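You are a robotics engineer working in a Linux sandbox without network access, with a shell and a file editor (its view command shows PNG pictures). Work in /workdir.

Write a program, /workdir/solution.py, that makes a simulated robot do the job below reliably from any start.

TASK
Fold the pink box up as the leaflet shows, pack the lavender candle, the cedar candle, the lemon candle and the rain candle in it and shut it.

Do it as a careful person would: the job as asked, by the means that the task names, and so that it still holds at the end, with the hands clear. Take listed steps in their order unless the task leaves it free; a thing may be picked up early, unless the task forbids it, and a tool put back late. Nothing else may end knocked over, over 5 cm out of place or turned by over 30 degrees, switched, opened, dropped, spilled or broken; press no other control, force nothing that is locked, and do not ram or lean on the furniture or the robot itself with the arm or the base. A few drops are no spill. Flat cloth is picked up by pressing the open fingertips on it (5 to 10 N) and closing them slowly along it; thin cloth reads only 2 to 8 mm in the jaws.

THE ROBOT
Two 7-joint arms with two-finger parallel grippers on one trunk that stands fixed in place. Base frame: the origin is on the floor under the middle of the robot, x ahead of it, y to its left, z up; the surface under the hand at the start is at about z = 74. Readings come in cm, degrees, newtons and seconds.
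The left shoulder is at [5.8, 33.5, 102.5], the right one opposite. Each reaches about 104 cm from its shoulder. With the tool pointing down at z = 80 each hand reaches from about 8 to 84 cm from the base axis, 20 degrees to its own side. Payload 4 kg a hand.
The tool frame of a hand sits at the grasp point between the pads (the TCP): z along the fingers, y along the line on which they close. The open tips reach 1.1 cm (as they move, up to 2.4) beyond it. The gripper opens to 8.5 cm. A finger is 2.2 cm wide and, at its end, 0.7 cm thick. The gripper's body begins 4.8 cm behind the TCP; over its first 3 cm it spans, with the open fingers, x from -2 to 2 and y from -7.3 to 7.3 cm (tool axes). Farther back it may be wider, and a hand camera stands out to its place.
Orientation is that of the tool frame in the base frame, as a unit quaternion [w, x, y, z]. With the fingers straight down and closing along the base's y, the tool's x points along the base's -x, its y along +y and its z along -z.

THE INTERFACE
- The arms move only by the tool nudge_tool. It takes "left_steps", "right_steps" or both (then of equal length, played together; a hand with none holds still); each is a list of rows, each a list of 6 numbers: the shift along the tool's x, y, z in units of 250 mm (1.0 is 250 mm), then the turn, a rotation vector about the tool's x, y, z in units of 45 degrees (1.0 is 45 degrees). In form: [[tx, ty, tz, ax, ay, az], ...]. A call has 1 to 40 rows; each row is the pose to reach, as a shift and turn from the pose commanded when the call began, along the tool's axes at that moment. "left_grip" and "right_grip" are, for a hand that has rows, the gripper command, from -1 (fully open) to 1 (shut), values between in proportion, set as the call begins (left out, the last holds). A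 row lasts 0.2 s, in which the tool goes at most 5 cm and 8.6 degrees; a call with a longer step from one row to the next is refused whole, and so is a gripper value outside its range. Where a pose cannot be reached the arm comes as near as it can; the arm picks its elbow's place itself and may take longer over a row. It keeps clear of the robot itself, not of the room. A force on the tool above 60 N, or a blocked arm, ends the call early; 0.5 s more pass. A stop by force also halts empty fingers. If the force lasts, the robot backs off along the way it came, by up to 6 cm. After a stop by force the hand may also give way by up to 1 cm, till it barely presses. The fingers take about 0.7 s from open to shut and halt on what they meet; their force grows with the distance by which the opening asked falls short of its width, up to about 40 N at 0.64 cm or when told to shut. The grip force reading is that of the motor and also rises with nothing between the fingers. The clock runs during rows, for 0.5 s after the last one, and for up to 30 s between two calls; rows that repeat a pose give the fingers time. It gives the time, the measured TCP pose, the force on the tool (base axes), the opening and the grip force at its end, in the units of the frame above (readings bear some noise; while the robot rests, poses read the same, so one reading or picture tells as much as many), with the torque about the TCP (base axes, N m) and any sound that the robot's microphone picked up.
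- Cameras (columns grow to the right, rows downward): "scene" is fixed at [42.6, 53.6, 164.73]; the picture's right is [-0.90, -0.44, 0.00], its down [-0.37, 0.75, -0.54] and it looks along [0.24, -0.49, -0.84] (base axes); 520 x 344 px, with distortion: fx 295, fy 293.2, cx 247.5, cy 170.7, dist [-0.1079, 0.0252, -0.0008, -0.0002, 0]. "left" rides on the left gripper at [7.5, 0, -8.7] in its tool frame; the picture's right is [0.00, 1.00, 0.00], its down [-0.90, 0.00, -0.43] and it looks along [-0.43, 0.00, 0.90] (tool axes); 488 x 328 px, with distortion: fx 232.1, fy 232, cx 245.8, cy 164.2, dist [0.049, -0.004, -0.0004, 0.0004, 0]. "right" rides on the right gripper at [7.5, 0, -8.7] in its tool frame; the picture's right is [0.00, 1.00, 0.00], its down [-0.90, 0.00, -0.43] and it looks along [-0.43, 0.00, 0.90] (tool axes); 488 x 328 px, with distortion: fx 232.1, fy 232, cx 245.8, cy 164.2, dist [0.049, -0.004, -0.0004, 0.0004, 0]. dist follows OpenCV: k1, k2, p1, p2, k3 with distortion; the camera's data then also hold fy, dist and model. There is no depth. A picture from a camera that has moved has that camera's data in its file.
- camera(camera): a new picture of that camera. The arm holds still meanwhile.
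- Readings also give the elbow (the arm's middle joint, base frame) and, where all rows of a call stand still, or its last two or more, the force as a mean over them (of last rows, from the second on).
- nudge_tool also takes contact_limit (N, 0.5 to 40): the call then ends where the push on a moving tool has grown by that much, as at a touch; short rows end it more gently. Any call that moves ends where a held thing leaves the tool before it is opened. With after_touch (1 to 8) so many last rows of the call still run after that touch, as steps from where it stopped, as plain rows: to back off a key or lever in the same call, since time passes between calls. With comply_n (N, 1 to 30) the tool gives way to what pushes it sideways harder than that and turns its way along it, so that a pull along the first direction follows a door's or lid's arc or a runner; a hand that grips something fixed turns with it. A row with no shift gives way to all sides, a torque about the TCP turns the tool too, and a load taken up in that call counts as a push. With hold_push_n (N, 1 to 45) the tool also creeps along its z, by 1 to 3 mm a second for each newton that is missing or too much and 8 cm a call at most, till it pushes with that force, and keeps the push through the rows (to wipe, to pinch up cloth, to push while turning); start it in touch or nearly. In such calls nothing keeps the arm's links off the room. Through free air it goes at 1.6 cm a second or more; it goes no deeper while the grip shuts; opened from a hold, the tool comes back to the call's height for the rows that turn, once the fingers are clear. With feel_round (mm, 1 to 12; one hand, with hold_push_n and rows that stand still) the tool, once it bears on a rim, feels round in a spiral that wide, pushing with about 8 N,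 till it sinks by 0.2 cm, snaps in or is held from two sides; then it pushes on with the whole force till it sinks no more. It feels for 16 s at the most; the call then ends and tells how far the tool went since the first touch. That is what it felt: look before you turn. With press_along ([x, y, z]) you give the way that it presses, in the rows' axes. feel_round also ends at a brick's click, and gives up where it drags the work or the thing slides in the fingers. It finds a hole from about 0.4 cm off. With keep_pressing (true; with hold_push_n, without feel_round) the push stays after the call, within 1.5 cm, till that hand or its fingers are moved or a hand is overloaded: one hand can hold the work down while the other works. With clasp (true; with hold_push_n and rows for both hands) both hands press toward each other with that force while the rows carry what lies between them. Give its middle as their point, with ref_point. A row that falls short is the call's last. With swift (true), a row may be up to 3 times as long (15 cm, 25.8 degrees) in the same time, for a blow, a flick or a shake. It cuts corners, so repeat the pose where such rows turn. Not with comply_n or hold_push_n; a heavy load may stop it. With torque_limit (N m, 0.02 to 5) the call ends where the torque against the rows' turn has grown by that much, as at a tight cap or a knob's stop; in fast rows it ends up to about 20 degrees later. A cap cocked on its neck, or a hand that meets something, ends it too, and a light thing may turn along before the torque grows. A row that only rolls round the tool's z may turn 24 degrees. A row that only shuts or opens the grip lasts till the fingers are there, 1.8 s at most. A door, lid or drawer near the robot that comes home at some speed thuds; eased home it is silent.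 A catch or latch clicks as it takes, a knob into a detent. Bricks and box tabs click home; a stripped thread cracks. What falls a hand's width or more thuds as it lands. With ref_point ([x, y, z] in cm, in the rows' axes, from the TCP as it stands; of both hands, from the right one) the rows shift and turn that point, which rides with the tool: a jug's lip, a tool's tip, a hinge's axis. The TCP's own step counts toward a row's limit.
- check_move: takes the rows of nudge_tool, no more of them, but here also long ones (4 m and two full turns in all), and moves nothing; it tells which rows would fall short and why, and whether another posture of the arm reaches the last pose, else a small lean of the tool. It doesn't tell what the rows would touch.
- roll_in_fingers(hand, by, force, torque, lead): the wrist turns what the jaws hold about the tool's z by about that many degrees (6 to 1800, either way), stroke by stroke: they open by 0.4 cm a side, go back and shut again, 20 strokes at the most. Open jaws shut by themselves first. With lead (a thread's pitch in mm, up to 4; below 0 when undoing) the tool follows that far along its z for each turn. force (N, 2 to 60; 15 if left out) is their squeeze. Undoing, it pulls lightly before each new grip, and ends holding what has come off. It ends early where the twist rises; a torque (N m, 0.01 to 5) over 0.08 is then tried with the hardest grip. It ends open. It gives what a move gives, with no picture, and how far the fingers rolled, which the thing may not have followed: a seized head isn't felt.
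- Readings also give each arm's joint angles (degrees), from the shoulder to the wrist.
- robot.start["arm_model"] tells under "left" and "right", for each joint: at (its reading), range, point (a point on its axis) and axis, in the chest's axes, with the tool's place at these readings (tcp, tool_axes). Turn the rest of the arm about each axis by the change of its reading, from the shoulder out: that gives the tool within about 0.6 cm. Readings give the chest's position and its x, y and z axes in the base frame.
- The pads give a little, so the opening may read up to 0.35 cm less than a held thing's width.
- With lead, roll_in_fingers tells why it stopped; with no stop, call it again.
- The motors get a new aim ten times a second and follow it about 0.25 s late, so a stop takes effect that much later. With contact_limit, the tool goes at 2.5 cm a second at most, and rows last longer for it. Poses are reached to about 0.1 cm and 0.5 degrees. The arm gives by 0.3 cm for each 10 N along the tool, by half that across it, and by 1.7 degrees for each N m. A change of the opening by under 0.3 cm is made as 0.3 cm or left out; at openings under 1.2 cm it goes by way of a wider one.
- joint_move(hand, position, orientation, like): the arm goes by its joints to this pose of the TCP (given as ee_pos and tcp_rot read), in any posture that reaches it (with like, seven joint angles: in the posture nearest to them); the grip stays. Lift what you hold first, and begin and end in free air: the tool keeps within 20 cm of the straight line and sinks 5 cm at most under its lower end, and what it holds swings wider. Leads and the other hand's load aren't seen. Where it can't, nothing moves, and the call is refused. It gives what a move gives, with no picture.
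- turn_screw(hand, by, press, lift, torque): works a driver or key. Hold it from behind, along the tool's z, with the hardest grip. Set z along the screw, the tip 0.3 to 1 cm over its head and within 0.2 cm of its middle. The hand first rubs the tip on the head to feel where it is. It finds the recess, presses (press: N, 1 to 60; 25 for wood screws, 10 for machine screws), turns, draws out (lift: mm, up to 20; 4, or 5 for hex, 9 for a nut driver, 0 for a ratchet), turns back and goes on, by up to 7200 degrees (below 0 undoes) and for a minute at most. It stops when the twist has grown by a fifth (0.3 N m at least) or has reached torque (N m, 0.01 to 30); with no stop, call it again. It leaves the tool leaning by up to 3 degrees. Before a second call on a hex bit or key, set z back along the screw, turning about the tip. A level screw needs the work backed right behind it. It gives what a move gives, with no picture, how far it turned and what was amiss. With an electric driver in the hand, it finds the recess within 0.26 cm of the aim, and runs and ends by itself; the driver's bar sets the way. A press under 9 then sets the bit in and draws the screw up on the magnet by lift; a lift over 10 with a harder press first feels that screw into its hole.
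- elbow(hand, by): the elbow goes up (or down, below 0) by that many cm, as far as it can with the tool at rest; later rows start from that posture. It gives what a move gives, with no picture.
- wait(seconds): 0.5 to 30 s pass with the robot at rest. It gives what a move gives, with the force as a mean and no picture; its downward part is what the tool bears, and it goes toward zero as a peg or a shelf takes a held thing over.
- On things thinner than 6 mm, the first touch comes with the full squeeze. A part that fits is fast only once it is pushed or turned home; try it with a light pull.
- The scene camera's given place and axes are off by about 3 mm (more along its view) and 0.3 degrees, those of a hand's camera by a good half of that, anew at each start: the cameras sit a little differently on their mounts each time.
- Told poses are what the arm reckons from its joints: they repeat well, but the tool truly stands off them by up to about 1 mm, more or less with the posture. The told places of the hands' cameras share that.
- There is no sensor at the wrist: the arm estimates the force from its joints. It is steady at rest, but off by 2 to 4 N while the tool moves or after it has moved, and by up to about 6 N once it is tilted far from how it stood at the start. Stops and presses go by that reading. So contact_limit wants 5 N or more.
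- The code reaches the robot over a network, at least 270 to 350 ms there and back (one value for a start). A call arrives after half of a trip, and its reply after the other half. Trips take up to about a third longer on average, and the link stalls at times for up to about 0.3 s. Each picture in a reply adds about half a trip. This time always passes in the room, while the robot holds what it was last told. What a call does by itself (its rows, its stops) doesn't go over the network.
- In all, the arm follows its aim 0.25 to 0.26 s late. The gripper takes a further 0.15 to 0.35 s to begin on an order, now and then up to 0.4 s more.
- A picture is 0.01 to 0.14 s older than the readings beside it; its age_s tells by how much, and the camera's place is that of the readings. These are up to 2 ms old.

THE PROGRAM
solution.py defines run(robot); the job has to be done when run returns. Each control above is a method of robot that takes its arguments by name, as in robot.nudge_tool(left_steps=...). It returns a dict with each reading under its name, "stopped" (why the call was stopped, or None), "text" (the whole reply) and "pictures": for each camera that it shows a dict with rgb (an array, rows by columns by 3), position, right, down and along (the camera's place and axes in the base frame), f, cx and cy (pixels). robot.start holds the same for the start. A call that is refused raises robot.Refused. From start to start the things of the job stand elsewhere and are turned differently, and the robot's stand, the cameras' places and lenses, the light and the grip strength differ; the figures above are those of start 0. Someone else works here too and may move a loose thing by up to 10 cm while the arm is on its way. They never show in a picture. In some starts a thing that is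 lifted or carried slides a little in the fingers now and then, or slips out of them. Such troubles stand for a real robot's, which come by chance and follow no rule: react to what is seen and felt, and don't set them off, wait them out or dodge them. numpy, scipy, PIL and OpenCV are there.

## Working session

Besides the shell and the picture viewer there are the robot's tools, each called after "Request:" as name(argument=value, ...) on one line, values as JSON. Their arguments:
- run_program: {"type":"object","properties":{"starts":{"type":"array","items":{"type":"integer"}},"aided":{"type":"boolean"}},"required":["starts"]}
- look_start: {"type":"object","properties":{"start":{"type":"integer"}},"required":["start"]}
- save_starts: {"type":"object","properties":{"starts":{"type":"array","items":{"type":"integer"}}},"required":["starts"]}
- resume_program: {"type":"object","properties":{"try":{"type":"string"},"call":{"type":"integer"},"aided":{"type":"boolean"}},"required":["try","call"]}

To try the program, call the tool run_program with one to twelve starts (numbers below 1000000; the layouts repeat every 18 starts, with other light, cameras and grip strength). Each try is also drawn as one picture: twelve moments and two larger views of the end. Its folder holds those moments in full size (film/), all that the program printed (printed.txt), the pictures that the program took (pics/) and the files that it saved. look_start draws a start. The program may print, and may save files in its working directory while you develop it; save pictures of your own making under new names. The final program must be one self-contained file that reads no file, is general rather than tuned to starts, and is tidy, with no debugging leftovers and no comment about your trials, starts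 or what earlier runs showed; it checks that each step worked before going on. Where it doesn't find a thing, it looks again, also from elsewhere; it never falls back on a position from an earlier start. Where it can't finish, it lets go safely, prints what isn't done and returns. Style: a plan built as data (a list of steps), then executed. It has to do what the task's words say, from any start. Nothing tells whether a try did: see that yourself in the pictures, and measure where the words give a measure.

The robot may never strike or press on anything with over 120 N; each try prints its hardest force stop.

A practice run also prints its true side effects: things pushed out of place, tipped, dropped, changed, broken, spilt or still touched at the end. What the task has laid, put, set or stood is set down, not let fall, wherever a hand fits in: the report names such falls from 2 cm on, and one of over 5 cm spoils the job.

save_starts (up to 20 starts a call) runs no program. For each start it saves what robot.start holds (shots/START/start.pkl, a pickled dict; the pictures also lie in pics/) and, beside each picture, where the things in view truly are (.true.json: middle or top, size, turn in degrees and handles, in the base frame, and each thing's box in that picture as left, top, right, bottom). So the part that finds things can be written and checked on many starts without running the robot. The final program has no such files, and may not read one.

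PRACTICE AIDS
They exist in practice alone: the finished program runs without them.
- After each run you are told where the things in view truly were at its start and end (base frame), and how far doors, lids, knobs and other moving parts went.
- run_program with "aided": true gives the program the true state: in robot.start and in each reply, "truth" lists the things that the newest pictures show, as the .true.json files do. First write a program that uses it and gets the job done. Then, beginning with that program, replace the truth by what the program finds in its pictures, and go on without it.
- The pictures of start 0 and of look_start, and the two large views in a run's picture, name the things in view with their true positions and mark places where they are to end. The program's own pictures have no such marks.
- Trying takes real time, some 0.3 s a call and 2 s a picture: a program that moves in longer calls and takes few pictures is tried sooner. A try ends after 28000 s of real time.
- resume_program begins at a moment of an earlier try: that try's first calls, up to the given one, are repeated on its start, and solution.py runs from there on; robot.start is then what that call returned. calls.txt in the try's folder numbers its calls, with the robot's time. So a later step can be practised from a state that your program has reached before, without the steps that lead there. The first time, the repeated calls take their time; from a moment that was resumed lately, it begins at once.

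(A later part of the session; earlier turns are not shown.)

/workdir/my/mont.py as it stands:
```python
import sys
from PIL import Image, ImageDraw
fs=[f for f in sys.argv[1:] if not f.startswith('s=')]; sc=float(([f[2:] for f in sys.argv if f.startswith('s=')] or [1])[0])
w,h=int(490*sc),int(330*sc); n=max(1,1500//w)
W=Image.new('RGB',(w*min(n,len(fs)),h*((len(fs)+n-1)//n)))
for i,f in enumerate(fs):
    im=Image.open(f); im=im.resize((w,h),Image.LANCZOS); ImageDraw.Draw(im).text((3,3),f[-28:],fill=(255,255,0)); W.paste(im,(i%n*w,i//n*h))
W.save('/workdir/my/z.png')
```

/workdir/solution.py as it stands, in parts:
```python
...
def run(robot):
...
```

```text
truly, at the start (base frame, cm): pink box middle [64.8, 16.6, 74.1], turned -162.0 degrees; lavender candle middle [56.6, 38.8, 75.7], turned -17.0 degrees; pink box inside top [64.8, 16.4, 74.3], turned -162.0 degrees; cedar candle middle [64.7, 46.8, 75.7], turned 174.0 degrees; lemon candle middle [58.9, -41.4, 75.7], turned 17.0 degrees; rain candle middle [76.8, -33.7, 75.7], turned -144.0 degrees; pink box right front ear middle [51.1, 24.0, 74.1], turned to -0.0 degrees (shut 90.0, open 0.0); pink box wall top middle [60.4, 30.0, 74.1], turned to -0.0 degrees (shut 90.0, open 0.0); pink box front wall middle [61.3, 27.3, 74.1], turned to -0.0 degrees (shut 90.0, open 0.0); pink box inner wall middle [59.6, 32.7, 74.1], turned to -0.0 degrees (shut 90.0, open 0.0); pink box right side middle [54.6, 13.3, 74.1], turned to -0.0 degrees (shut 90.0, open 0.0); pink box right lid wing middle [62.5, -7.6, 74.1], turned to 0.0 degrees (shut 90.0, open 0.0); pink box right back ear middle [58.1, 2.7, 74.1], turned to 0.0 degrees (shut 90.0, open 0.0); pink box left front ear middle [71.5, 30.6, 74.1], turned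 to -0.0 degrees (shut 90.0, open 0.0); pink box lid middle [71.6, -4.3, 74.1], turned to 0.0 degrees (shut 90.0, open 0.0); pink box left side middle [75.0, 19.9, 74.1], turned to -0.0 degrees (shut 90.0, open 0.0)
truly, at the end (base frame, cm): pink box middle [58.7, 0.9, 74.1], turned 180.0 degrees; pink box wall top middle [58.7, 9.2, 79.3], turned to 85.6 degrees (shut 90.0, open 0.0); pink box lid middle [58.7, 0.2, 79.3], turned to 91.4 degrees (shut 90.0, open 0.0); pink box lid flap middle [58.7, 8.4, 77.2], turned to 88.4 degrees (shut 90.0, open 0.0); pink box inner wall middle [58.7, 8.9, 76.8], turned to 93.6 degrees (shut 90.0, open 0.0); pink box front wall middle [58.7, 9.6, 76.7], turned to 89.4 degrees (shut 90.0, open 0.0); pink box left lid wing middle [66.4, 0.6, 77.3], turned to 89.2 degrees (shut 90.0, open 0.0); pink box left side middle [66.9, 0.9, 76.7], turned to 89.2 degrees (shut 90.0, open 0.0); pink box back wall middle [58.6, -7.9, 76.7], turned to 88.3 degrees (shut 90.0, open 0.0); pink box right lid wing middle [50.9, 0.6, 77.3], turned to 89.0 degrees (shut 90.0, open 0.0); pink box right side middle [50.5, 0.9, 76.7], turned to 89.2 degrees (shut 90.0, open 0.0); leaflet middle [101.3, -4.7, 87.3], turned -82.0 degrees
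truly, parts that move: pink box right front ear turns from 90 (shut) to 0 (open) degrees: -0 at the start, -71.7 to 168.9 on the way, 89.6 at the end; pink box wall top turns from 90 (shut) to 0 (open) degrees: -0 at the start, -0 to 108.4 on the way, 85.6 at the end; pink box front wall turns from 90 (shut) to 0 (open) degrees: -0 at the start, -0 to 90.5 on the way, 89.4 at the end; pink box inner wall turns from 90 (shut) to 0 (open) degrees: -0 at the start, -0 to 109.5 on the way, 93.6 at the end; pink box right side turns from 90 (shut) to 0 (open) degrees: -0 at the start, -0 to 159.2 on the way, 89.2 at the end; pink box right lid wing turns from 90 (shut) to 0 (open) degrees: 0 at the start, 0 to 169.6 on the way, 89 at the end; pink box right back ear turns from 90 (shut) to 0 (open) degrees: 0 at the start, -71.7 to 168.9 on the way, 90.1 at the end; pink box left front ear turns from 90 (shut) to 0 (open) degrees: -0 at the start, -39.6 to 168.5 on the way, 89.6 at the end
The box is folded, packed and shut.

start 231: the program ran to its end; ended at 861 s after 366 calls; force stops 0; side effects: none; picture: runs/062_start231/film.png
truly, at the start (base frame, cm): pink box middle [64.3, 2.8, 74.1], turned 169.0 degrees; lavender candle middle [52.3, 29.5, 75.7], turned -173.0 degrees; pink box inside top [64.2, 2.6, 74.3], turned 169.0 degrees; cedar candle middle [69.1, 36.4, 75.7], turned 103.0 degrees; lemon candle middle [83.8, -33.5, 75.7], turned 100.0 degrees; rain candle middle [55.0, -45.9, 75.7], turned -160.0 degrees; pink box lid flap middle [58.0, -28.8, 74.1], turned to 0.0 degrees (shut 90.0, open 0.0); pink box lid middle [60.0, -18.7, 74.1], turned to 0.0 degrees (shut 90.0, open 0.0); pink box right lid wing middle [50.4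, -17.2, 74.1], turned to 0.0 degrees (shut 90.0, open 0.0); pink box left lid wing middle [69.4, -20.9, 74.1], turned to 0.0 degrees (shut 90.0, open 0.0); pink box back wall middle [62.1, -8.2, 74.1], turned to -0.0 degrees (shut 90.0, open 0.0); pink box right front ear middle [55.9, 15.9, 74.1], turned to -0.0 degrees (shut 90.0, open 0.0); pink box right back ear middle [51.6, -6.1, 74.1], turned to 0.0 degrees (shut 90.0, open 0.0); pink box left back ear middle [72.6, -10.3, 74.1], turned to 0.0 degrees (shut 90.0, open 0.0); pink box inner wall middle [67.6, 19.4, 74.1], turned to -0.0 degrees (shut 90.0, open 0.0); pink box wall top middle [67.0, 16.6, 74.1], turned to -0.0 degrees (shut 90.0, open 0.0)
truly, at the end (base frame, cm): pink box middle [59.0, 0.4, 74.1], turned 180.0 degrees; pink box wall top middle [59.0, 8.8, 79.3], turned to 85.6 degrees (shut 90.0, open 0.0); pink box lid middle [59.0, -0.2, 79.3], turned to 91.1 degrees (shut 90.0, open 0.0); pink box lid flap middle [59.0, 8.0, 77.2], turned to 88.7 degrees (shut 90.0, open 0.0); pink box inner wall middle [59.0, 8.4, 76.8], turned to 93.5 degrees (shut 90.0, open 0.0); pink box front wall middle [59.0, 9.1, 76.7], turned to 89.4 degrees (shut 90.0, open 0.0); pink box left lid wing middle [66.7, 0.1, 77.3], turned to 89.7 degrees (shut 90.0, open 0.0); pink box left side middle [67.2, 0.4, 76.7], turned to 89.2 degrees (shut 90.0, open 0.0); pink box back wall middle [59.0, -8.3, 76.7], turned to 88.7 degrees (shut 90.0, open 0.0); pink box right lid wing middle [51.3, 0.2, 77.3], turned to 90.4 degrees (shut 90.0, open 0.0); pink box right side middle [50.8, 0.4, 76.7], turned to 89.2 degrees (shut 90.0, open 0.0); leaflet middle [94.1, -0.8, 87.3], turned -86.0 degrees
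truly, parts that move: pink box lid flap turns from 90 (shut) to 0 (open) degrees: 0 at the start, 0 to 107.1 on the way, 88.7 at the end; pink box lid turns from 90 (shut) to 0 (open) degrees: 0 at the start, -0.1 to 91.1 on the way, 91.1 at the end; pink box right lid wing turns from 90 (shut) to 0 (open) degrees: 0 at the start, 0 to 171.1 on the way, 90.4 at the end; pink box left lid wing turns from 90 (shut) to 0 (open) degrees: 0 at the start, 0 to 171.2 on the way, 89.7 at the end; pink box back wall turns from 90 (shut) to 0 (open) degrees: -0 at the start, -0.2 to 90.5 on the way, 88.7 at the end; pink box right front ear turns from 90 (shut) to 0 (open) degrees: -0 at the start, -71.2 to 168.6 on the way, 89.6 at the end; pink box right back ear turns from 90 (shut) to 0 (open) degrees: 0 at the start, -71.1 to 166.1 on the way, 89.5 at the end; pink box left back ear turns from 90 (shut) to 0 (open) degrees: 0 at the start, -38.4 to 169.3 on the way, 89.5 at the end
The box is folded, packed and shut.

start 232: the program ran to its end; ended at 847 s after 366 calls; force stops 0; side effects: none; picture: runs/062_start232/film.png
truly, at the start (base frame, cm): pink box middle [66.1, 13.6, 74.1], turned -177.0 degrees; lavender candle middle [81.4, 42.0, 75.7], turned 92.0 degrees; pink box inside top [66.1, 13.5, 74.3], turned -177.0 degrees; cedar candle middle [62.0, 43.9, 75.7], turned 72.0 degrees; lemon candle middle [54.4, -34.5, 75.7], turned 10.0 degrees; rain candle middle [64.7, -28.7, 75.7], turned -15.0 degrees; pink box right front ear middle [54.9, 24.4, 74.1], turned to -0.0 degrees (shut 90.0, open 0.0); pink box right lid wing middle [57.4, -9.0, 74.1], turned to 0.0 degrees (shut 90.0, open 0.0); pink box right back ear middle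 [55.9, 2.0, 74.1], turned to 0.0 degrees (shut 90.0, open 0.0); pink box right side middle [55.4, 13.1, 74.1], turned to -0.0 degrees (shut 90.0, open 0.0); pink box front wall middle [65.6, 24.8, 74.1], turned to -0.0 degrees (shut 90.0, open 0.0); pink box wall top middle [65.5, 27.7, 74.1], turned to -0.0 degrees (shut 90.0, open 0.0); pink box inner wall middle [65.3, 30.6, 74.1], turned to -0.0 degrees (shut 90.0, open 0.0); pink box lid middle [67.1, -8.3, 74.1], turned to 0.0 degrees (shut 90.0, open 0.0); pink box lid flap middle [67.5, -18.5, 74.1], turned to 0.0 degrees (shut 90.0, open 0.0); pink box back wall middle [66.6, 2.4, 74.1], turned to -0.0 degrees (shut 90.0, open 0.0)
truly, at the end (base frame, cm): pink box middle [58.9, 0.6, 74.1], turned 180.0 degrees; pink box wall top middle [58.9, 8.9, 79.3], turned to 85.1 degrees (shut 90.0, open 0.0); pink box lid middle [58.9, 0.0, 79.2], turned to 91.1 degrees (shut 90.0, open 0.0); pink box lid flap middle [58.9, 8.2, 77.1], turned to 88.9 degrees (shut 90.0, open 0.0); pink box inner wall middle [58.9, 8.5, 76.8], turned to 94.0 degrees (shut 90.0, open 0.0); pink box front wall middle [58.9, 9.2, 76.7], turned to 89.5 degrees (shut 90.0, open 0.0); pink box left lid wing middle [66.6, 0.3, 77.3], turned to 89.9 degrees (shut 90.0, open 0.0); pink box left side middle [67.1, 0.5, 76.7], turned to 89.2 degrees (shut 90.0, open 0.0); pink box back wall middle [58.9, -8.1, 76.7], turned to 89.0 degrees (shut 90.0, open 0.0); pink box right lid wing middle [51.2, 0.3, 77.3], turned to 89.1 degrees (shut 90.0, open 0.0); pink box left back ear middle [64.2, -7.8, 76.7], turned to 90.1 degrees (shut 90.0, open 0.0); pink box right side middle [50.7, 0.6, 76.7], turned to 89.2 degrees (shut 90.0, open 0.0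); leaflet middle [93.5, 8.2, 87.3], turned -94.0 degrees
truly, parts that move: pink box right front ear turns from 90 (shut) to 0 (open) degrees: -0 at the start, -69.8 to 166.6 on the way, 89.6 at the end; pink box right lid wing turns from 90 (shut) to 0 (open) degrees: 0 at the start, 0 to 169.8 on the way, 89.1 at the end; pink box right back ear turns from 90 (shut) to 0 (open) degrees: 0 at the start, -69.8 to 169.1 on the way, 89.5 at the end; pink box right side turns from 90 (shut) to 0 (open) degrees: -0 at the start, -0 to 158.7 on the way, 89.2 at the end; pink box front wall turns from 90 (shut) to 0 (open) degrees: -0 at the start, -0.1 to 90.3 on the way, 89.5 at the end; pink box wall top turns from 90 (shut) to 0 (open) degrees: -0 at the start, -0.1 to 106.3 on the way, 85.1 at the end; pink box inner wall turns from 90 (shut) to 0 (open) degrees: -0 at the start, -0 to 108.3 on the way, 94 at the end; pink box lid turns from 90 (shut) to 0 (open) degrees: 0 at the start, -0.5 to 91.1 on the way, 91.1 at the end
The box is folded, packed and shut.

start 233: the program ran to its end; ended at 881 s after 401 calls; force stops 0; side effects: none; picture: runs/062_start233/film.png
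truly, at the start (base frame, cm): pink box middle [65.7, 13.0, 74.1], turned 178.0 degrees; lavender candle middle [59.4, 47.1, 75.7], turned -123.0 degrees; pink box inside top [65.7, 12.9, 74.3], turned 178.0 degrees; cedar candle middle [84.6, 47.2, 75.7], turned 8.0 degrees; lemon candle middle [66.3, -25.4, 75.7], turned -37.0 degrees; rain candle middle [66.6, -39.3, 75.7], turned -177.0 degrees; pink box right front ear middle [55.5, 24.7, 74.1], turned to -0.0 degrees (shut 90.0, open 0.0); pink box inner wall middle [66.5, 30.0, 74.1], turned to -0.0 degrees (shut 90.0, open 0.0); pink box wall top middle [66.3, 27.1, 74.1], turned to -0.0 degrees (shut 90.0, open 0.0); pink box front wall middle [66.2, 24.3, 74.1], turned to -0.0 degrees (shut 90.0, open 0.0); pink box right side middle [55.0, 13.5, 74.1], turned to -0.0 degrees (shut 90.0, open 0.0); pink box left front ear middle [76.9, 23.8, 74.1], turned to -0.0 degrees (shut 90.0, open 0.0); pink box right lid wing middle [55.1, -8.8, 74.1], turned to 0.0 degrees (shut 90.0, open 0.0); pink box right back ear middle [54.6, 2.3, 74.1], turned to 0.0 degrees (shut 90.0, open 0.0); pink box left side middle [76.4, 12.6, 74.1], turned to -0.0 degrees (shut 90.0, open 0.0); pink box lid middle [64.8, -8.9, 74.1], turned to 0.0 degrees (shut 90.0, open 0.0)
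truly, at the end (base frame, cm): pink box wall top middle [64.0, 9.0, 79.3], turned to 87.0 degrees (shut 90.0, open 0.0); pink box lid middle [64.0, 0.1, 79.3], turned to 89.6 degrees (shut 90.0, open 0.0); pink box lid flap middle [64.0, 8.2, 77.3], turned to 90.5 degrees (shut 90.0, open 0.0); pink box inner wall middle [64.0, 8.6, 76.8], turned to 92.2 degrees (shut 90.0, open 0.0); pink box front wall middle [64.0, 9.3, 76.7], turned to 89.4 degrees (shut 90.0, open 0.0); pink box right lid wing middle [56.4, 0.5, 77.3], turned to 94.1 degrees (shut 90.0, open 0.0); pink box left lid wing middle [71.7, 0.5, 77.3], turned to 90.3 degrees (shut 90.0, open 0.0); pink box back wall middle [64.0, -8.0, 76.7], turned to 90.0 degrees (shut 90.0, open 0.0); pink box left side middle [72.2, 0.6, 76.7], turned to 89.2 degrees (shut 90.0, open 0.0); pink box right side middle [55.8, 0.6, 76.7], turned to 89.2 degrees (shut 90.0, open 0.0); pink box left back ear middle [69.3, -7.7, 76.7], turned to 89.6 degrees (shut 90.0, open 0.0); leaflet middle [103.5, -2.8, 87.3], turned -81.0 degrees
truly, parts that move: pink box right front ear turns from 90 (shut) to 0 (open) degrees: -0 at the start, -66.2 to 167.2 on the way, 89.6 at the end; pink box inner wall turns from 90 (shut) to 0 (open) degrees: -0 at the start, -0 to 109.3 on the way, 92.2 at the end; pink box wall top turns from 90 (shut) to 0 (open) degrees: -0 at the start, -0 to 107.6 on the way, 87 at the end; pink box front wall turns from 90 (shut) to 0 (open) degrees: -0 at the start, -0 to 90.6 on the way, 89.4 at the end; pink box right side turns from 90 (shut) to 0 (open) degrees: -0 at the start, -0 to 158 on the way, 89.2 at the end; pink box left front ear turns from 90 (shut) to 0 (open) degrees: -0 at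 the start, -37.6 to 165.9 on the way, 89.6 at the end; pink box right lid wing turns from 90 (shut) to 0 (open) degrees: 0 at the start, 0 to 171.8 on the way, 94.1 at the end; pink box right back ear turns from 90 (shut) to 0 (open) degrees: 0 at the start, -66.2 to 167.9 on the way, 89.6 at the end
pack the lemon candle: stopped in row 6 (right hand): the held thing left the tool; the commanded pose is now the measured one
pack the rain candle: stopped in row 5 (right hand): the held thing left the tool; the commanded pose is now the measured one
The box is folded, packed and shut.

start 314: the program ran to its end; ended at 946 s after 412 calls; force stops 0; side effects: none; picture: runs/062_start314/film.png
truly, at the start (base frame, cm): pink box middle [65.4, 14.7, 74.1], turned 168.0 degrees; lavender candle middle [70.8, 36.5, 75.7], turned 96.0 degrees; pink box inside top [65.3, 14.5, 74.3], turned 168.0 degrees; cedar candle middle [77.9, 44.9, 75.7], turned -177.0 degrees; lemon candle middle [71.7, -29.3, 75.7], turned -24.0 degrees; rain candle middle [60.4, -41.9, 75.7], turned -88.0 degrees; pink box right front ear middle [57.2, 27.9, 74.1], turned to -0.0 degrees (shut 90.0, open 0.0); pink box wall top middle [68.3, 28.5, 74.1], turned to -0.0 degrees (shut 90.0, open 0.0); pink box front wall middle [67.7, 25.7, 74.1], turned to -0.0 degrees (shut 90.0, open 0.0); pink box inner wall middle [68.9, 31.3, 74.1], turned to -0.0 degrees (shut 90.0, open 0.0); pink box right side middle [54.9, 16.9, 74.1], turned to -0.0 degrees (shut 90.0, open 0.0); pink box lid flap middle [58.7, -16.8, 74.1], turned to 0.0 degrees (shut 90.0, open 0.0); pink box right lid wing middle [51.3, -5.1, 74.1], turned to 0.0 degrees (shut 90.0, open 0.0); pink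 box lid middle [60.8, -6.8, 74.1], turned to 0.0 degrees (shut 90.0, open 0.0); pink box left front ear middle [78.2, 23.5, 74.1], turned to -0.0 degrees (shut 90.0, open 0.0); pink box left lid wing middle [70.2, -9.1, 74.1], turned to 0.0 degrees (shut 90.0, open 0.0)
truly, at the end (base frame, cm): pink box middle [64.0, 1.4, 74.1], turned 180.0 degrees; pink box wall top middle [64.0, 9.7, 79.3], turned to 88.4 degrees (shut 90.0, open 0.0); pink box lid middle [64.0, 0.6, 79.3], turned to 92.2 degrees (shut 90.0, open 0.0); pink box lid flap middle [64.0, 8.9, 77.2], turned to 87.5 degrees (shut 90.0, open 0.0); pink box inner wall middle [64.0, 9.3, 76.8], turned to 90.8 degrees (shut 90.0, open 0.0); pink box front wall middle [64.0, 10.0, 76.7], turned to 89.4 degrees (shut 90.0, open 0.0); pink box left lid wing middle [71.6, 1.0, 77.3], turned to 91.3 degrees (shut 90.0, open 0.0); pink box right lid wing middle [56.3, 1.0, 77.3], turned to 89.0 degrees (shut 90.0, open 0.0); pink box left side middle [72.2, 1.3, 76.7], turned to 89.2 degrees (shut 90.0, open 0.0); pink box right side middle [55.8, 1.4, 76.7], turned to 89.2 degrees (shut 90.0, open 0.0); pink box back wall middle [64.0, -7.4, 76.7], turned to 87.5 degrees (shut 90.0, open 0.0); pink box left back ear middle [69.3, -7.0, 76.7], turned to 89.5 degrees (shut 90.0, open 0.0); leaflet middle [99.1, 16.0, 87.3], turned -85.0 degrees
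truly, parts that move: pink box right front ear turns from 90 (shut) to 0 (open) degrees: -0 at the start, -65.8 to 166.2 on the way, 89.6 at the end; pink box wall top turns from 90 (shut) to 0 (open) degrees: -0 at the start, -0 to 102.4 on the way, 88.4 at the end; pink box front wall turns from 90 (shut) to 0 (open) degrees: -0 at the start, -0.1 to 90.5 on the way, 89.4 at the end; pink box inner wall turns from 90 (shut) to 0 (open) degrees: -0 at the start, -0 to 106.4 on the way, 90.8 at the end; pink box right side turns from 90 (shut) to 0 (open) degrees: -0 at the start, -0 to 157.8 on the way, 89.2 at the end; pink box lid flap turns from 90 (shut) to 0 (open) degrees: 0 at the start, 0 to 111.2 on the way, 87.5 at the end; pink box right lid wing turns from 90 (shut) to 0 (open) degrees: 0 at the start, 0 to 169.5 on the way, 89 at the end; pink box lid turns from 90 (shut) to 0 (open) degrees: 0 at the start, -0.5 to 92.2 on the way, 92.2 at the end
move the candles out of the way: stopped in row 5 (left hand): the held thing left the tool; the commanded pose is now the measured one
The box is folded, packed and shut.

start 430: the program ran to its end; ended at 880 s after 376 calls; force stops 0; side effects: none; picture: runs/062_start430/film.png
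truly, at the start (base frame, cm): pink box middle [66.1, 13.6, 74.1], turned -177.0 degrees; lavender candle middle [81.4, 42.0, 75.7], turned 92.0 degrees; pink box inside top [66.1, 13.5, 74.3], turned -177.0 degrees; cedar candle middle [62.0, 43.9, 75.7], turned 72.0 degrees; lemon candle middle [54.4, -34.5, 75.7], turned 10.0 degrees; rain candle middle [64.7, -28.7, 75.7], turned -15.0 degrees; pink box right front ear middle [54.9, 24.4, 74.1], turned to -0.0 degrees (shut 90.0, open 0.0); pink box right lid wing middle [57.4, -9.0, 74.1], turned to 0.0 degrees (shut 90.0, open 0.0); pink box inner wall middle [65.3, 30.6, 74.1], turned to -0.0 degrees (shut 90.0, open 0.0); pink box wall top middle [65.5, 27.7, 74.1], turned to -0.0 degrees (shut 90.0, open 0.0); pink box lid flap middle [67.5, -18.5, 74.1], turned to 0.0 degrees (shut 90.0, open 0.0); pink box front wall middle [65.6, 24.8, 74.1], turned to -0.0 degrees (shut 90.0, open 0.0); pink box right side middle [55.4, 13.1, 74.1], turned to -0.0 degrees (shut 90.0, open 0.0); pink box lid middle [67.1, -8.3, 74.1], turned to 0.0 degrees (shut 90.0, open 0.0); pink box right back ear middle [55.9, 2.0, 74.1], turned to 0.0 degrees (shut 90.0, open 0.0); pink box back wall middle [66.6, 2.4, 74.1], turned to -0.0 degrees (shut 90.0, open 0.0)
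truly, at the end (base frame, cm): pink box middle [59.0, 0.6, 74.1], turned -180.0 degrees; pink box wall top middle [59.0, 8.9, 79.3], turned to 84.3 degrees (shut 90.0, open 0.0); pink box lid middle [59.0, -0.1, 79.3], turned to 91.3 degrees (shut 90.0, open 0.0); pink box lid flap middle [59.0, 8.1, 77.2], turned to 88.6 degrees (shut 90.0, open 0.0); pink box inner wall middle [59.0, 8.5, 76.8], turned to 94.8 degrees (shut 90.0, open 0.0); pink box front wall middle [59.0, 9.2, 76.7], turned to 89.5 degrees (shut 90.0, open 0.0); pink box left lid wing middle [66.7, 0.3, 77.3], turned to 90.6 degrees (shut 90.0, open 0.0); pink box left side middle [67.2, 0.6, 76.7], turned to 89.2 degrees (shut 90.0, open 0.0); pink box back wall middle [59.0, -8.2, 76.7], turned to 88.6 degrees (shut 90.0, open 0.0); pink box right lid wing middle [51.4, 0.3, 77.3], turned to 92.6 degrees (shut 90.0, open 0.0); pink box right side middle [50.8, 0.5, 76.7], turned to 89.2 degrees (shut 90.0, open 0.0); pink box left back ear middle [64.4, -7.8, 76.7], turned to 89.5 degrees (shut 90.0, open 0.0); leaflet middle [93.5, 8.2, 87.3], turned -94.0 degrees
truly, parts that move: pink box right front ear turns from 90 (shut) to 0 (open) degrees: -0 at the start, -68.3 to 167.3 on the way, 89.6 at the end; pink box right lid wing turns from 90 (shut) to 0 (open) degrees: 0 at the start, 0 to 168.7 on the way, 92.6 at the end; pink box inner wall turns from 90 (shut) to 0 (open) degrees: -0 at the start, -0 to 107.9 on the way, 94.8 at the end; pink box wall top turns from 90 (shut) to 0 (open) degrees: -0 at the start, -0 to 105.7 on the way, 84.3 at the end; pink box lid flap turns from 90 (shut) to 0 (open) degrees: 0 at the start, 0 to 109.1 on the way, 88.6 at the end; pink box front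 wall turns from 90 (shut) to 0 (open) degrees: -0 at the start, -0.1 to 90.4 on the way, 89.5 at the end; pink box right side turns from 90 (shut) to 0 (open) degrees: -0 at the start, -0 to 158.4 on the way, 89.2 at the end; pink box lid turns from 90 (shut) to 0 (open) degrees: 0 at the start, -0.2 to 91.3 on the way, 91.3 at the end
The box is folded, packed and shut.

start 647: the program ran to its end; ended at 869 s after 371 calls; force stops 0; side effects: none; picture: runs/062_start647/film.png
truly, at the start (base frame, cm): pink box middle [65.7, 13.0, 74.1], turned 178.0 degrees; lavender candle middle [59.4, 47.1, 75.7], turned -123.0 degrees; pink box inside top [65.7, 12.9, 74.3], turned 178.0 degrees; cedar candle middle [84.6, 47.2, 75.7], turned 8.0 degrees; lemon candle middle [66.3, -25.4, 75.7], turned -37.0 degrees; rain candle middle [66.6, -39.3, 75.7], turned -177.0 degrees; pink box right front ear middle [55.5, 24.7, 74.1], turned to -0.0 degrees (shut 90.0, open 0.0); pink box inner wall middle [66.5, 30.0, 74.1], turned to -0.0 degrees (shut 90.0, open 0.0); pink box wall top middle [66.3, 27.1, 74.1], turned to -0.0 degrees (shut 90.0, open 0.0); pink box front wall middle [66.2, 24.3, 74.1], turned to -0.0 degrees (shut 90.0, open 0.0); pink box right lid wing middle [55.1, -8.8, 74.1], turned to 0.0 degrees (shut 90.0, open 0.0); pink box lid flap middle [64.3, -19.1, 74.1], turned to 0.0 degrees (shut 90.0, open 0.0); pink box right side middle [55.0, 13.5, 74.1], turned to -0.0 degrees (shut 90.0, open 0.0); pink box lid middle [64.8, -8.9, 74.1], turned to 0.0 degrees (shut 90.0, open 0.0); pink box right back ear middle [54.6, 2.3, 74.1], turned to 0.0 degrees (shut 90.0, open 0.0); pink box left front ear middle [76.9,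 23.8, 74.1], turned to -0.0 degrees (shut 90.0, open 0.0)
truly, at the end (base frame, cm): pink box middle [63.8, 0.5, 74.1], turned 180.0 degrees; pink box wall top middle [63.8, 8.8, 79.3], turned to 83.5 degrees (shut 90.0, open 0.0); pink box lid middle [63.8, -0.1, 79.3], turned to 90.8 degrees (shut 90.0, open 0.0); pink box lid flap middle [63.8, 8.1, 77.2], turned to 89.1 degrees (shut 90.0, open 0.0); pink box inner wall middle [63.8, 8.4, 76.8], turned to 95.7 degrees (shut 90.0, open 0.0); pink box front wall middle [63.8, 9.2, 76.7], turned to 89.5 degrees (shut 90.0, open 0.0); pink box left lid wing middle [71.5, 0.2, 77.3], turned to 89.9 degrees (shut 90.0, open 0.0); pink box right lid wing middle [56.1, 0.3, 77.3], turned to 88.2 degrees (shut 90.0, open 0.0); pink box left side middle [72.0, 0.5, 76.7], turned to 89.2 degrees (shut 90.0, open 0.0); pink box right side middle [55.6, 0.5, 76.7], turned to 89.2 degrees (shut 90.0, open 0.0); pink box back wall middle [63.8, -8.2, 76.7], turned to 88.9 degrees (shut 90.0, open 0.0); pink box left back ear middle [69.1, -7.9, 76.7], turned to 89.5 degrees (shut 90.0, open 0.0); leaflet middle [103.5, -2.8, 87.3], turned -81.0 degrees
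truly, parts that move: pink box right front ear turns from 90 (shut) to 0 (open) degrees: -0 at the start, -60.2 to 167.2 on the way, 89.6 at the end; pink box inner wall turns from 90 (shut) to 0 (open) degrees: -0 at the start, -0 to 109.1 on the way, 95.7 at the end; pink box wall top turns from 90 (shut) to 0 (open) degrees: -0 at the start, -0 to 108.3 on the way, 83.5 at the end; pink box front wall turns from 90 (shut) to 0 (open) degrees: -0 at the start, -0 to 90.2 on the way, 89.5 at the end; pink box right lid wing turns from 90 (shut) to 0 (open) degrees: 0 at the start, 0 to 168.2 on the way, 88.2 at the end; pink box lid flap turns from 90 (shut) to 0 (open) degrees: 0 at the start, 0 to 108.2 on the way, 89.1 at the end; pink box right side turns from 90 (shut) to 0 (open) degrees: -0 at the start, -0 to 156.2 on the way, 89.2 at the end; pink box lid turns from 90 (shut) to 0 (open) degrees: 0 at the start, -0.5 to 90.8 on the way, 90.8 at the end
The box is folded, packed and shut.

start 1012: the program ran to its end; ended at 831 s after 363 calls; force stops 0; side effects: none; picture: runs/062_start1012/film.png
truly, at the start (base frame, cm): pink box middle [66.2, 3.5, 74.2], turned -172.0 degrees; lavender candle middle [53.6, 21.9, 75.7], turned 134.0 degrees; pink box inside top [66.2, 3.4, 74.3], turned -172.0 degrees; cedar candle middle [54.4, 31.2, 75.7], turned 59.0 degrees; lemon candle middle [51.6, -37.6, 75.7], turned 8.0 degrees; rain candle middle [72.6, -42.1, 75.7], turned 3.0 degrees; pink box right front ear middle [54.1, 13.2, 74.2], turned to 0.0 degrees (shut 90.0, open 0.0); pink box right lid wing middle [59.6, -19.8, 74.1], turned to 0.0 degrees (shut 90.0, open 0.0); pink box wall top middle [64.3, 17.5, 74.1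], turned to 0.0 degrees (shut 90.0, open 0.0); pink box front wall middle [64.7, 14.7, 74.1], turned to -0.0 degrees (shut 90.0, open 0.0); pink box inner wall middle [63.9, 20.3, 74.1], turned to 0.0 degrees (shut 90.0, open 0.0); pink box right side middle [55.6, 2.1, 74.2], turned to 0.0 degrees (shut 90.0, open 0.0); pink box right back ear middle [57.1, -9.0, 74.2], turned to 0.0 degrees (shut 90.0, open 0.0); pink box lid flap middle [70.5, -28.3, 74.2], turned to 0.0 degrees (shut 90.0, open 0.0); pink box lid middle [69.2, -18.2, 74.1], turned to 0.0 degrees (shut 90.0, open 0.0); pink box left front ear middle [75.3, 16.1, 74.2], turned to 0.0 degrees (shut 90.0, open 0.0)
truly, at the end (base frame, cm): pink box middle [58.9, 0.3, 74.1], turned -180.0 degrees; pink box wall top middle [58.8, 8.7, 79.3], turned to 86.1 degrees (shut 90.0, open 0.0); pink box lid middle [58.9, -0.3, 79.3], turned to 91.9 degrees (shut 90.0, open 0.0); pink box lid flap middle [58.8, 7.9, 77.2], turned to 87.9 degrees (shut 90.0, open 0.0); pink box inner wall middle [58.8, 8.3, 76.8], turned to 93.1 degrees (shut 90.0, open 0.0); pink box front wall middle [58.8, 9.0, 76.7], turned to 89.4 degrees (shut 90.0, open 0.0); pink box left lid wing middle [66.5, 0.0, 77.3], turned to 90.4 degrees (shut 90.0, open 0.0); pink box left side middle [67.0, 0.4, 76.7], turned to 89.2 degrees (shut 90.0, open 0.0); pink box back wall middle [58.9, -8.4, 76.7], turned to 88.0 degrees (shut 90.0, open 0.0); pink box right lid wing middle [51.3, 0.0, 77.3], turned to 94.8 degrees (shut 90.0, open 0.0); pink box left back ear middle [64.2, -8.0, 76.7], turned to 89.5 degrees (shut 90.0, open 0.0); pink box right side middle [50.7, 0.3, 76.7], turned to 89.2 degrees (shut 90.0, open 0.0); leaflet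 middle [99.7, 5.0, 87.3], turned -80.0 degrees
truly, parts that move: pink box right front ear turns from 90 (shut) to 0 (open) degrees: 0 at the start, -72.4 to 166.8 on the way, 89.6 at the end; pink box right lid wing turns from 90 (shut) to 0 (open) degrees: 0 at the start, 0 to 172 on the way, 94.8 at the end; pink box wall top turns from 90 (shut) to 0 (open) degrees: 0 at the start, 0 to 108.3 on the way, 86.1 at the end; pink box front wall turns from 90 (shut) to 0 (open) degrees: -0 at the start, -0.1 to 90.5 on the way, 89.4 at the end; pink box inner wall turns from 90 (shut) to 0 (open) degrees: 0 at the start, 0 to 107.6 on the way, 93.1 at the end; pink box right side turns from 90 (shut) to 0 (open) degrees: 0 at the start, 0 to 159.5 on the way, 89.2 at the end; pink box right back ear turns from 90 (shut) to 0 (open) degrees: 0 at the start, -72.4 to 166.4 on the way, 89.8 at the end; pink box lid flap turns from 90 (shut) to 0 (open) degrees: 0 at the start, 0 to 109.3 on the way, 87.9 at the end
The box is folded, packed and shut.

start 5016: the program ran to its end; ended at 829 s after 349 calls; force stops 0; side effects: none; picture: runs/062_start5016/film.png
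truly, at the start (base frame, cm): pink box middle [62.1, 6.8, 74.1], turned -174.0 degrees; lavender candle middle [56.4, 50.4, 75.7], turned 175.0 degrees; pink box inside top [62.1, 6.6, 74.3], turned -174.0 degrees; cedar candle middle [50.9, 40.4, 75.7], turned -89.0 degrees; lemon candle middle [53.9, -26.7, 75.7], turned 18.0 degrees; rain candle middle [87.0, -22.9, 75.7], turned 93.0 degrees; pink box right front ear middle [50.2, 16.8, 74.1], turned to -0.0 degrees (shut 90.0, open 0.0); pink box right back ear middle [52.7, -5.5, 74.1], turned to 0.0 degrees (shut 90.0, open 0.0); pink box right lid wing middle [54.9, -16.4, 74.1], turned to 0.0 degrees (shut 90.0, open 0.0); pink box inner wall middle [60.2, 23.7, 74.1], turned to -0.0 degrees (shut 90.0, open 0.0); pink box wall top middle [60.6, 20.8, 74.1], turned to -0.0 degrees (shut 90.0, open 0.0); pink box front wall middle [60.9, 18.0, 74.1], turned to -0.0 degrees (shut 90.0, open 0.0); pink box right side middle [51.4, 5.6, 74.1], turned to 0.0 degrees (shut 90.0, open 0.0); pink box lid middle [64.5, -15.0, 74.1], turned to 0.0 degrees (shut 90.0, open 0.0); pink box back wall middle [63.3, -4.4, 74.1], turned to -0.0 degrees (shut 90.0, open 0.0); pink box left front ear middle [71.5, 19.2, 74.1], turned to -0.0 degrees (shut 90.0, open 0.0)
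truly, at the end (base frame, cm): pink box middle [59.0, 0.3, 74.1], turned 180.0 degrees; pink box wall top middle [59.0, 8.7, 79.3], turned to 86.2 degrees (shut 90.0, open 0.0); pink box lid middle [59.0, -0.3, 79.3], turned to 91.1 degrees (shut 90.0, open 0.0); pink box lid flap middle [59.0, 7.9, 77.3], turned to 88.7 degrees (shut 90.0, open 0.0); pink box inner wall middle [59.0, 8.3, 76.8], turned to 93.0 degrees (shut 90.0, open 0.0); pink box front wall middle [59.0, 9.0, 76.7], turned to 89.4 degrees (shut 90.0, open 0.0); pink box left lid wing middle [66.6, 0.0, 77.4], turned to 91.0 degrees (shut 90.0, open 0.0); pink box left side middle [67.2, 0.3, 76.7], turned to 89.2 degrees (shut 90.0, open 0.0); pink box back wall middle [58.9, -8.4, 76.7], turned to 88.3 degrees (shut 90.0, open 0.0); pink box right lid wing middle [51.2, 0.1, 77.4], turned to 88.8 degrees (shut 90.0, open 0.0); pink box left back ear middle [64.3, -8.0, 76.7], turned to 90.5 degrees (shut 90.0, open 0.0); pink box right side middle [50.8, 0.4, 76.7], turned to 89.2 degrees (shut 90.0, open 0.0); leaflet middle [93.0, 12.1, 87.3], turned -104.0 degrees
truly, parts that move: pink box right front ear turns from 90 (shut) to 0 (open) degrees: -0 at the start, -71.7 to 168.8 on the way, 89.6 at the end; pink box right back ear turns from 90 (shut) to 0 (open) degrees: 0 at the start, -71.7 to 165.7 on the way, 89.5 at the end; pink box right lid wing turns from 90 (shut) to 0 (open) degrees: 0 at the start, 0 to 169.1 on the way, 88.8 at the end; pink box inner wall turns from 90 (shut) to 0 (open) degrees: -0 at the start, -0 to 109 on the way, 93 at the end; pink box wall top turns from 90 (shut) to 0 (open) degrees: -0 at the start, -0 to 106.8 on the way, 86.2 at the end; pink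 box front wall turns from 90 (shut) to 0 (open) degrees: -0 at the start, -0.1 to 90.5 on the way, 89.4 at the end; pink box right side turns from 90 (shut) to 0 (open) degrees: 0 at the start, 0 to 159.3 on the way, 89.2 at the end; pink box lid turns from 90 (shut) to 0 (open) degrees: 0 at the start, -0.2 to 91.1 on the way, 91.1 at the end
The box is folded, packed and shut.
```

```bash
cd /workdir && cmp solution.py runs/062_start5016/solution.py && echo same; grep -v "^The box is folded" runs/06[12]_start*/printed.txt | cut -c1-150; python3 - <<'E'
import glob,subprocess
fs=[]
for d in sorted(glob.glob('runs/062_start*')):
    p=sorted(glob.glob(d+'/pics/*_left.png')); fs+=p[-2:]
subprocess.run(['python3','my/mont.py',*fs,'s=0.5'])
E
grep -n "open(\|truth\|pickle\|DEV\|start [0-9]" solution.py; grep -n "#" solution.py | grep -v "# ---"
```

```text
same
runs/061_start218/printed.txt:move the candles out of the way: the lemon candle is not in the jaws
runs/061_start219/printed.txt:pack the cedar candle: the cedar candle is not in the jaws
runs/061_start220/printed.txt:move the candles out of the way: stopped in row 4 (left hand): the held thing left the tool; the commanded pose is now t
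runs/062_start227/printed.txt:move the candles out of the way: stopped in row 5 (left hand): the held thing left the tool; the commanded pose is now t
runs/062_start227/printed.txt:move the candles out of the way: the rain candle is not in the jaws
runs/062_start233/printed.txt:pack the lemon candle: stopped in row 6 (right hand): the held thing left the tool; the commanded pose is now the measur
runs/062_start233/printed.txt:pack the rain candle: stopped in row 5 (right hand): the held thing left the tool; the commanded pose is now the measure
runs/062_start314/printed.txt:move the candles out of the way: stopped in row 5 (left hand): the held thing left the tool; the commanded pose is now t
250:UNSCANNED = ('wall top',)  # too narrow to be told from the inner wall that hangs on it
492:# Balls that fill the open hand from its fingertips to its camera: their middles in the tool's axes, and their radii.
```

View /workdir/my/z.png

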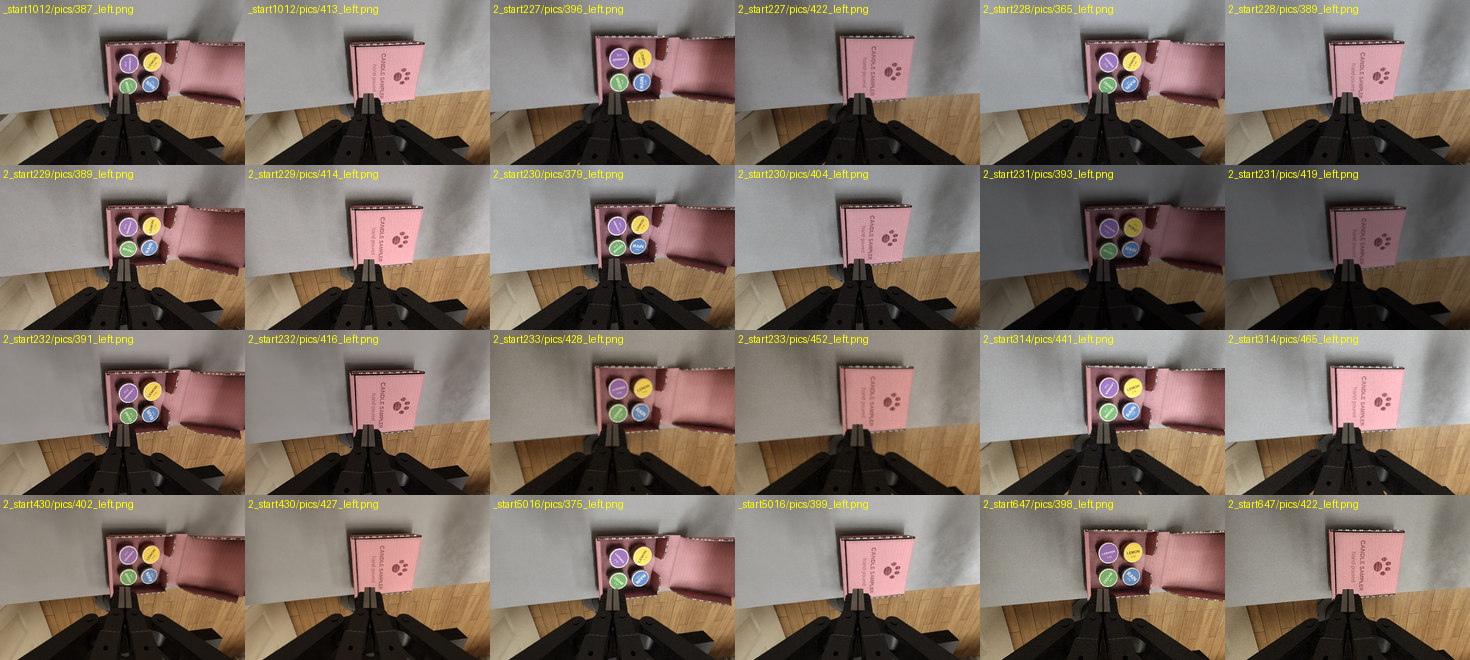

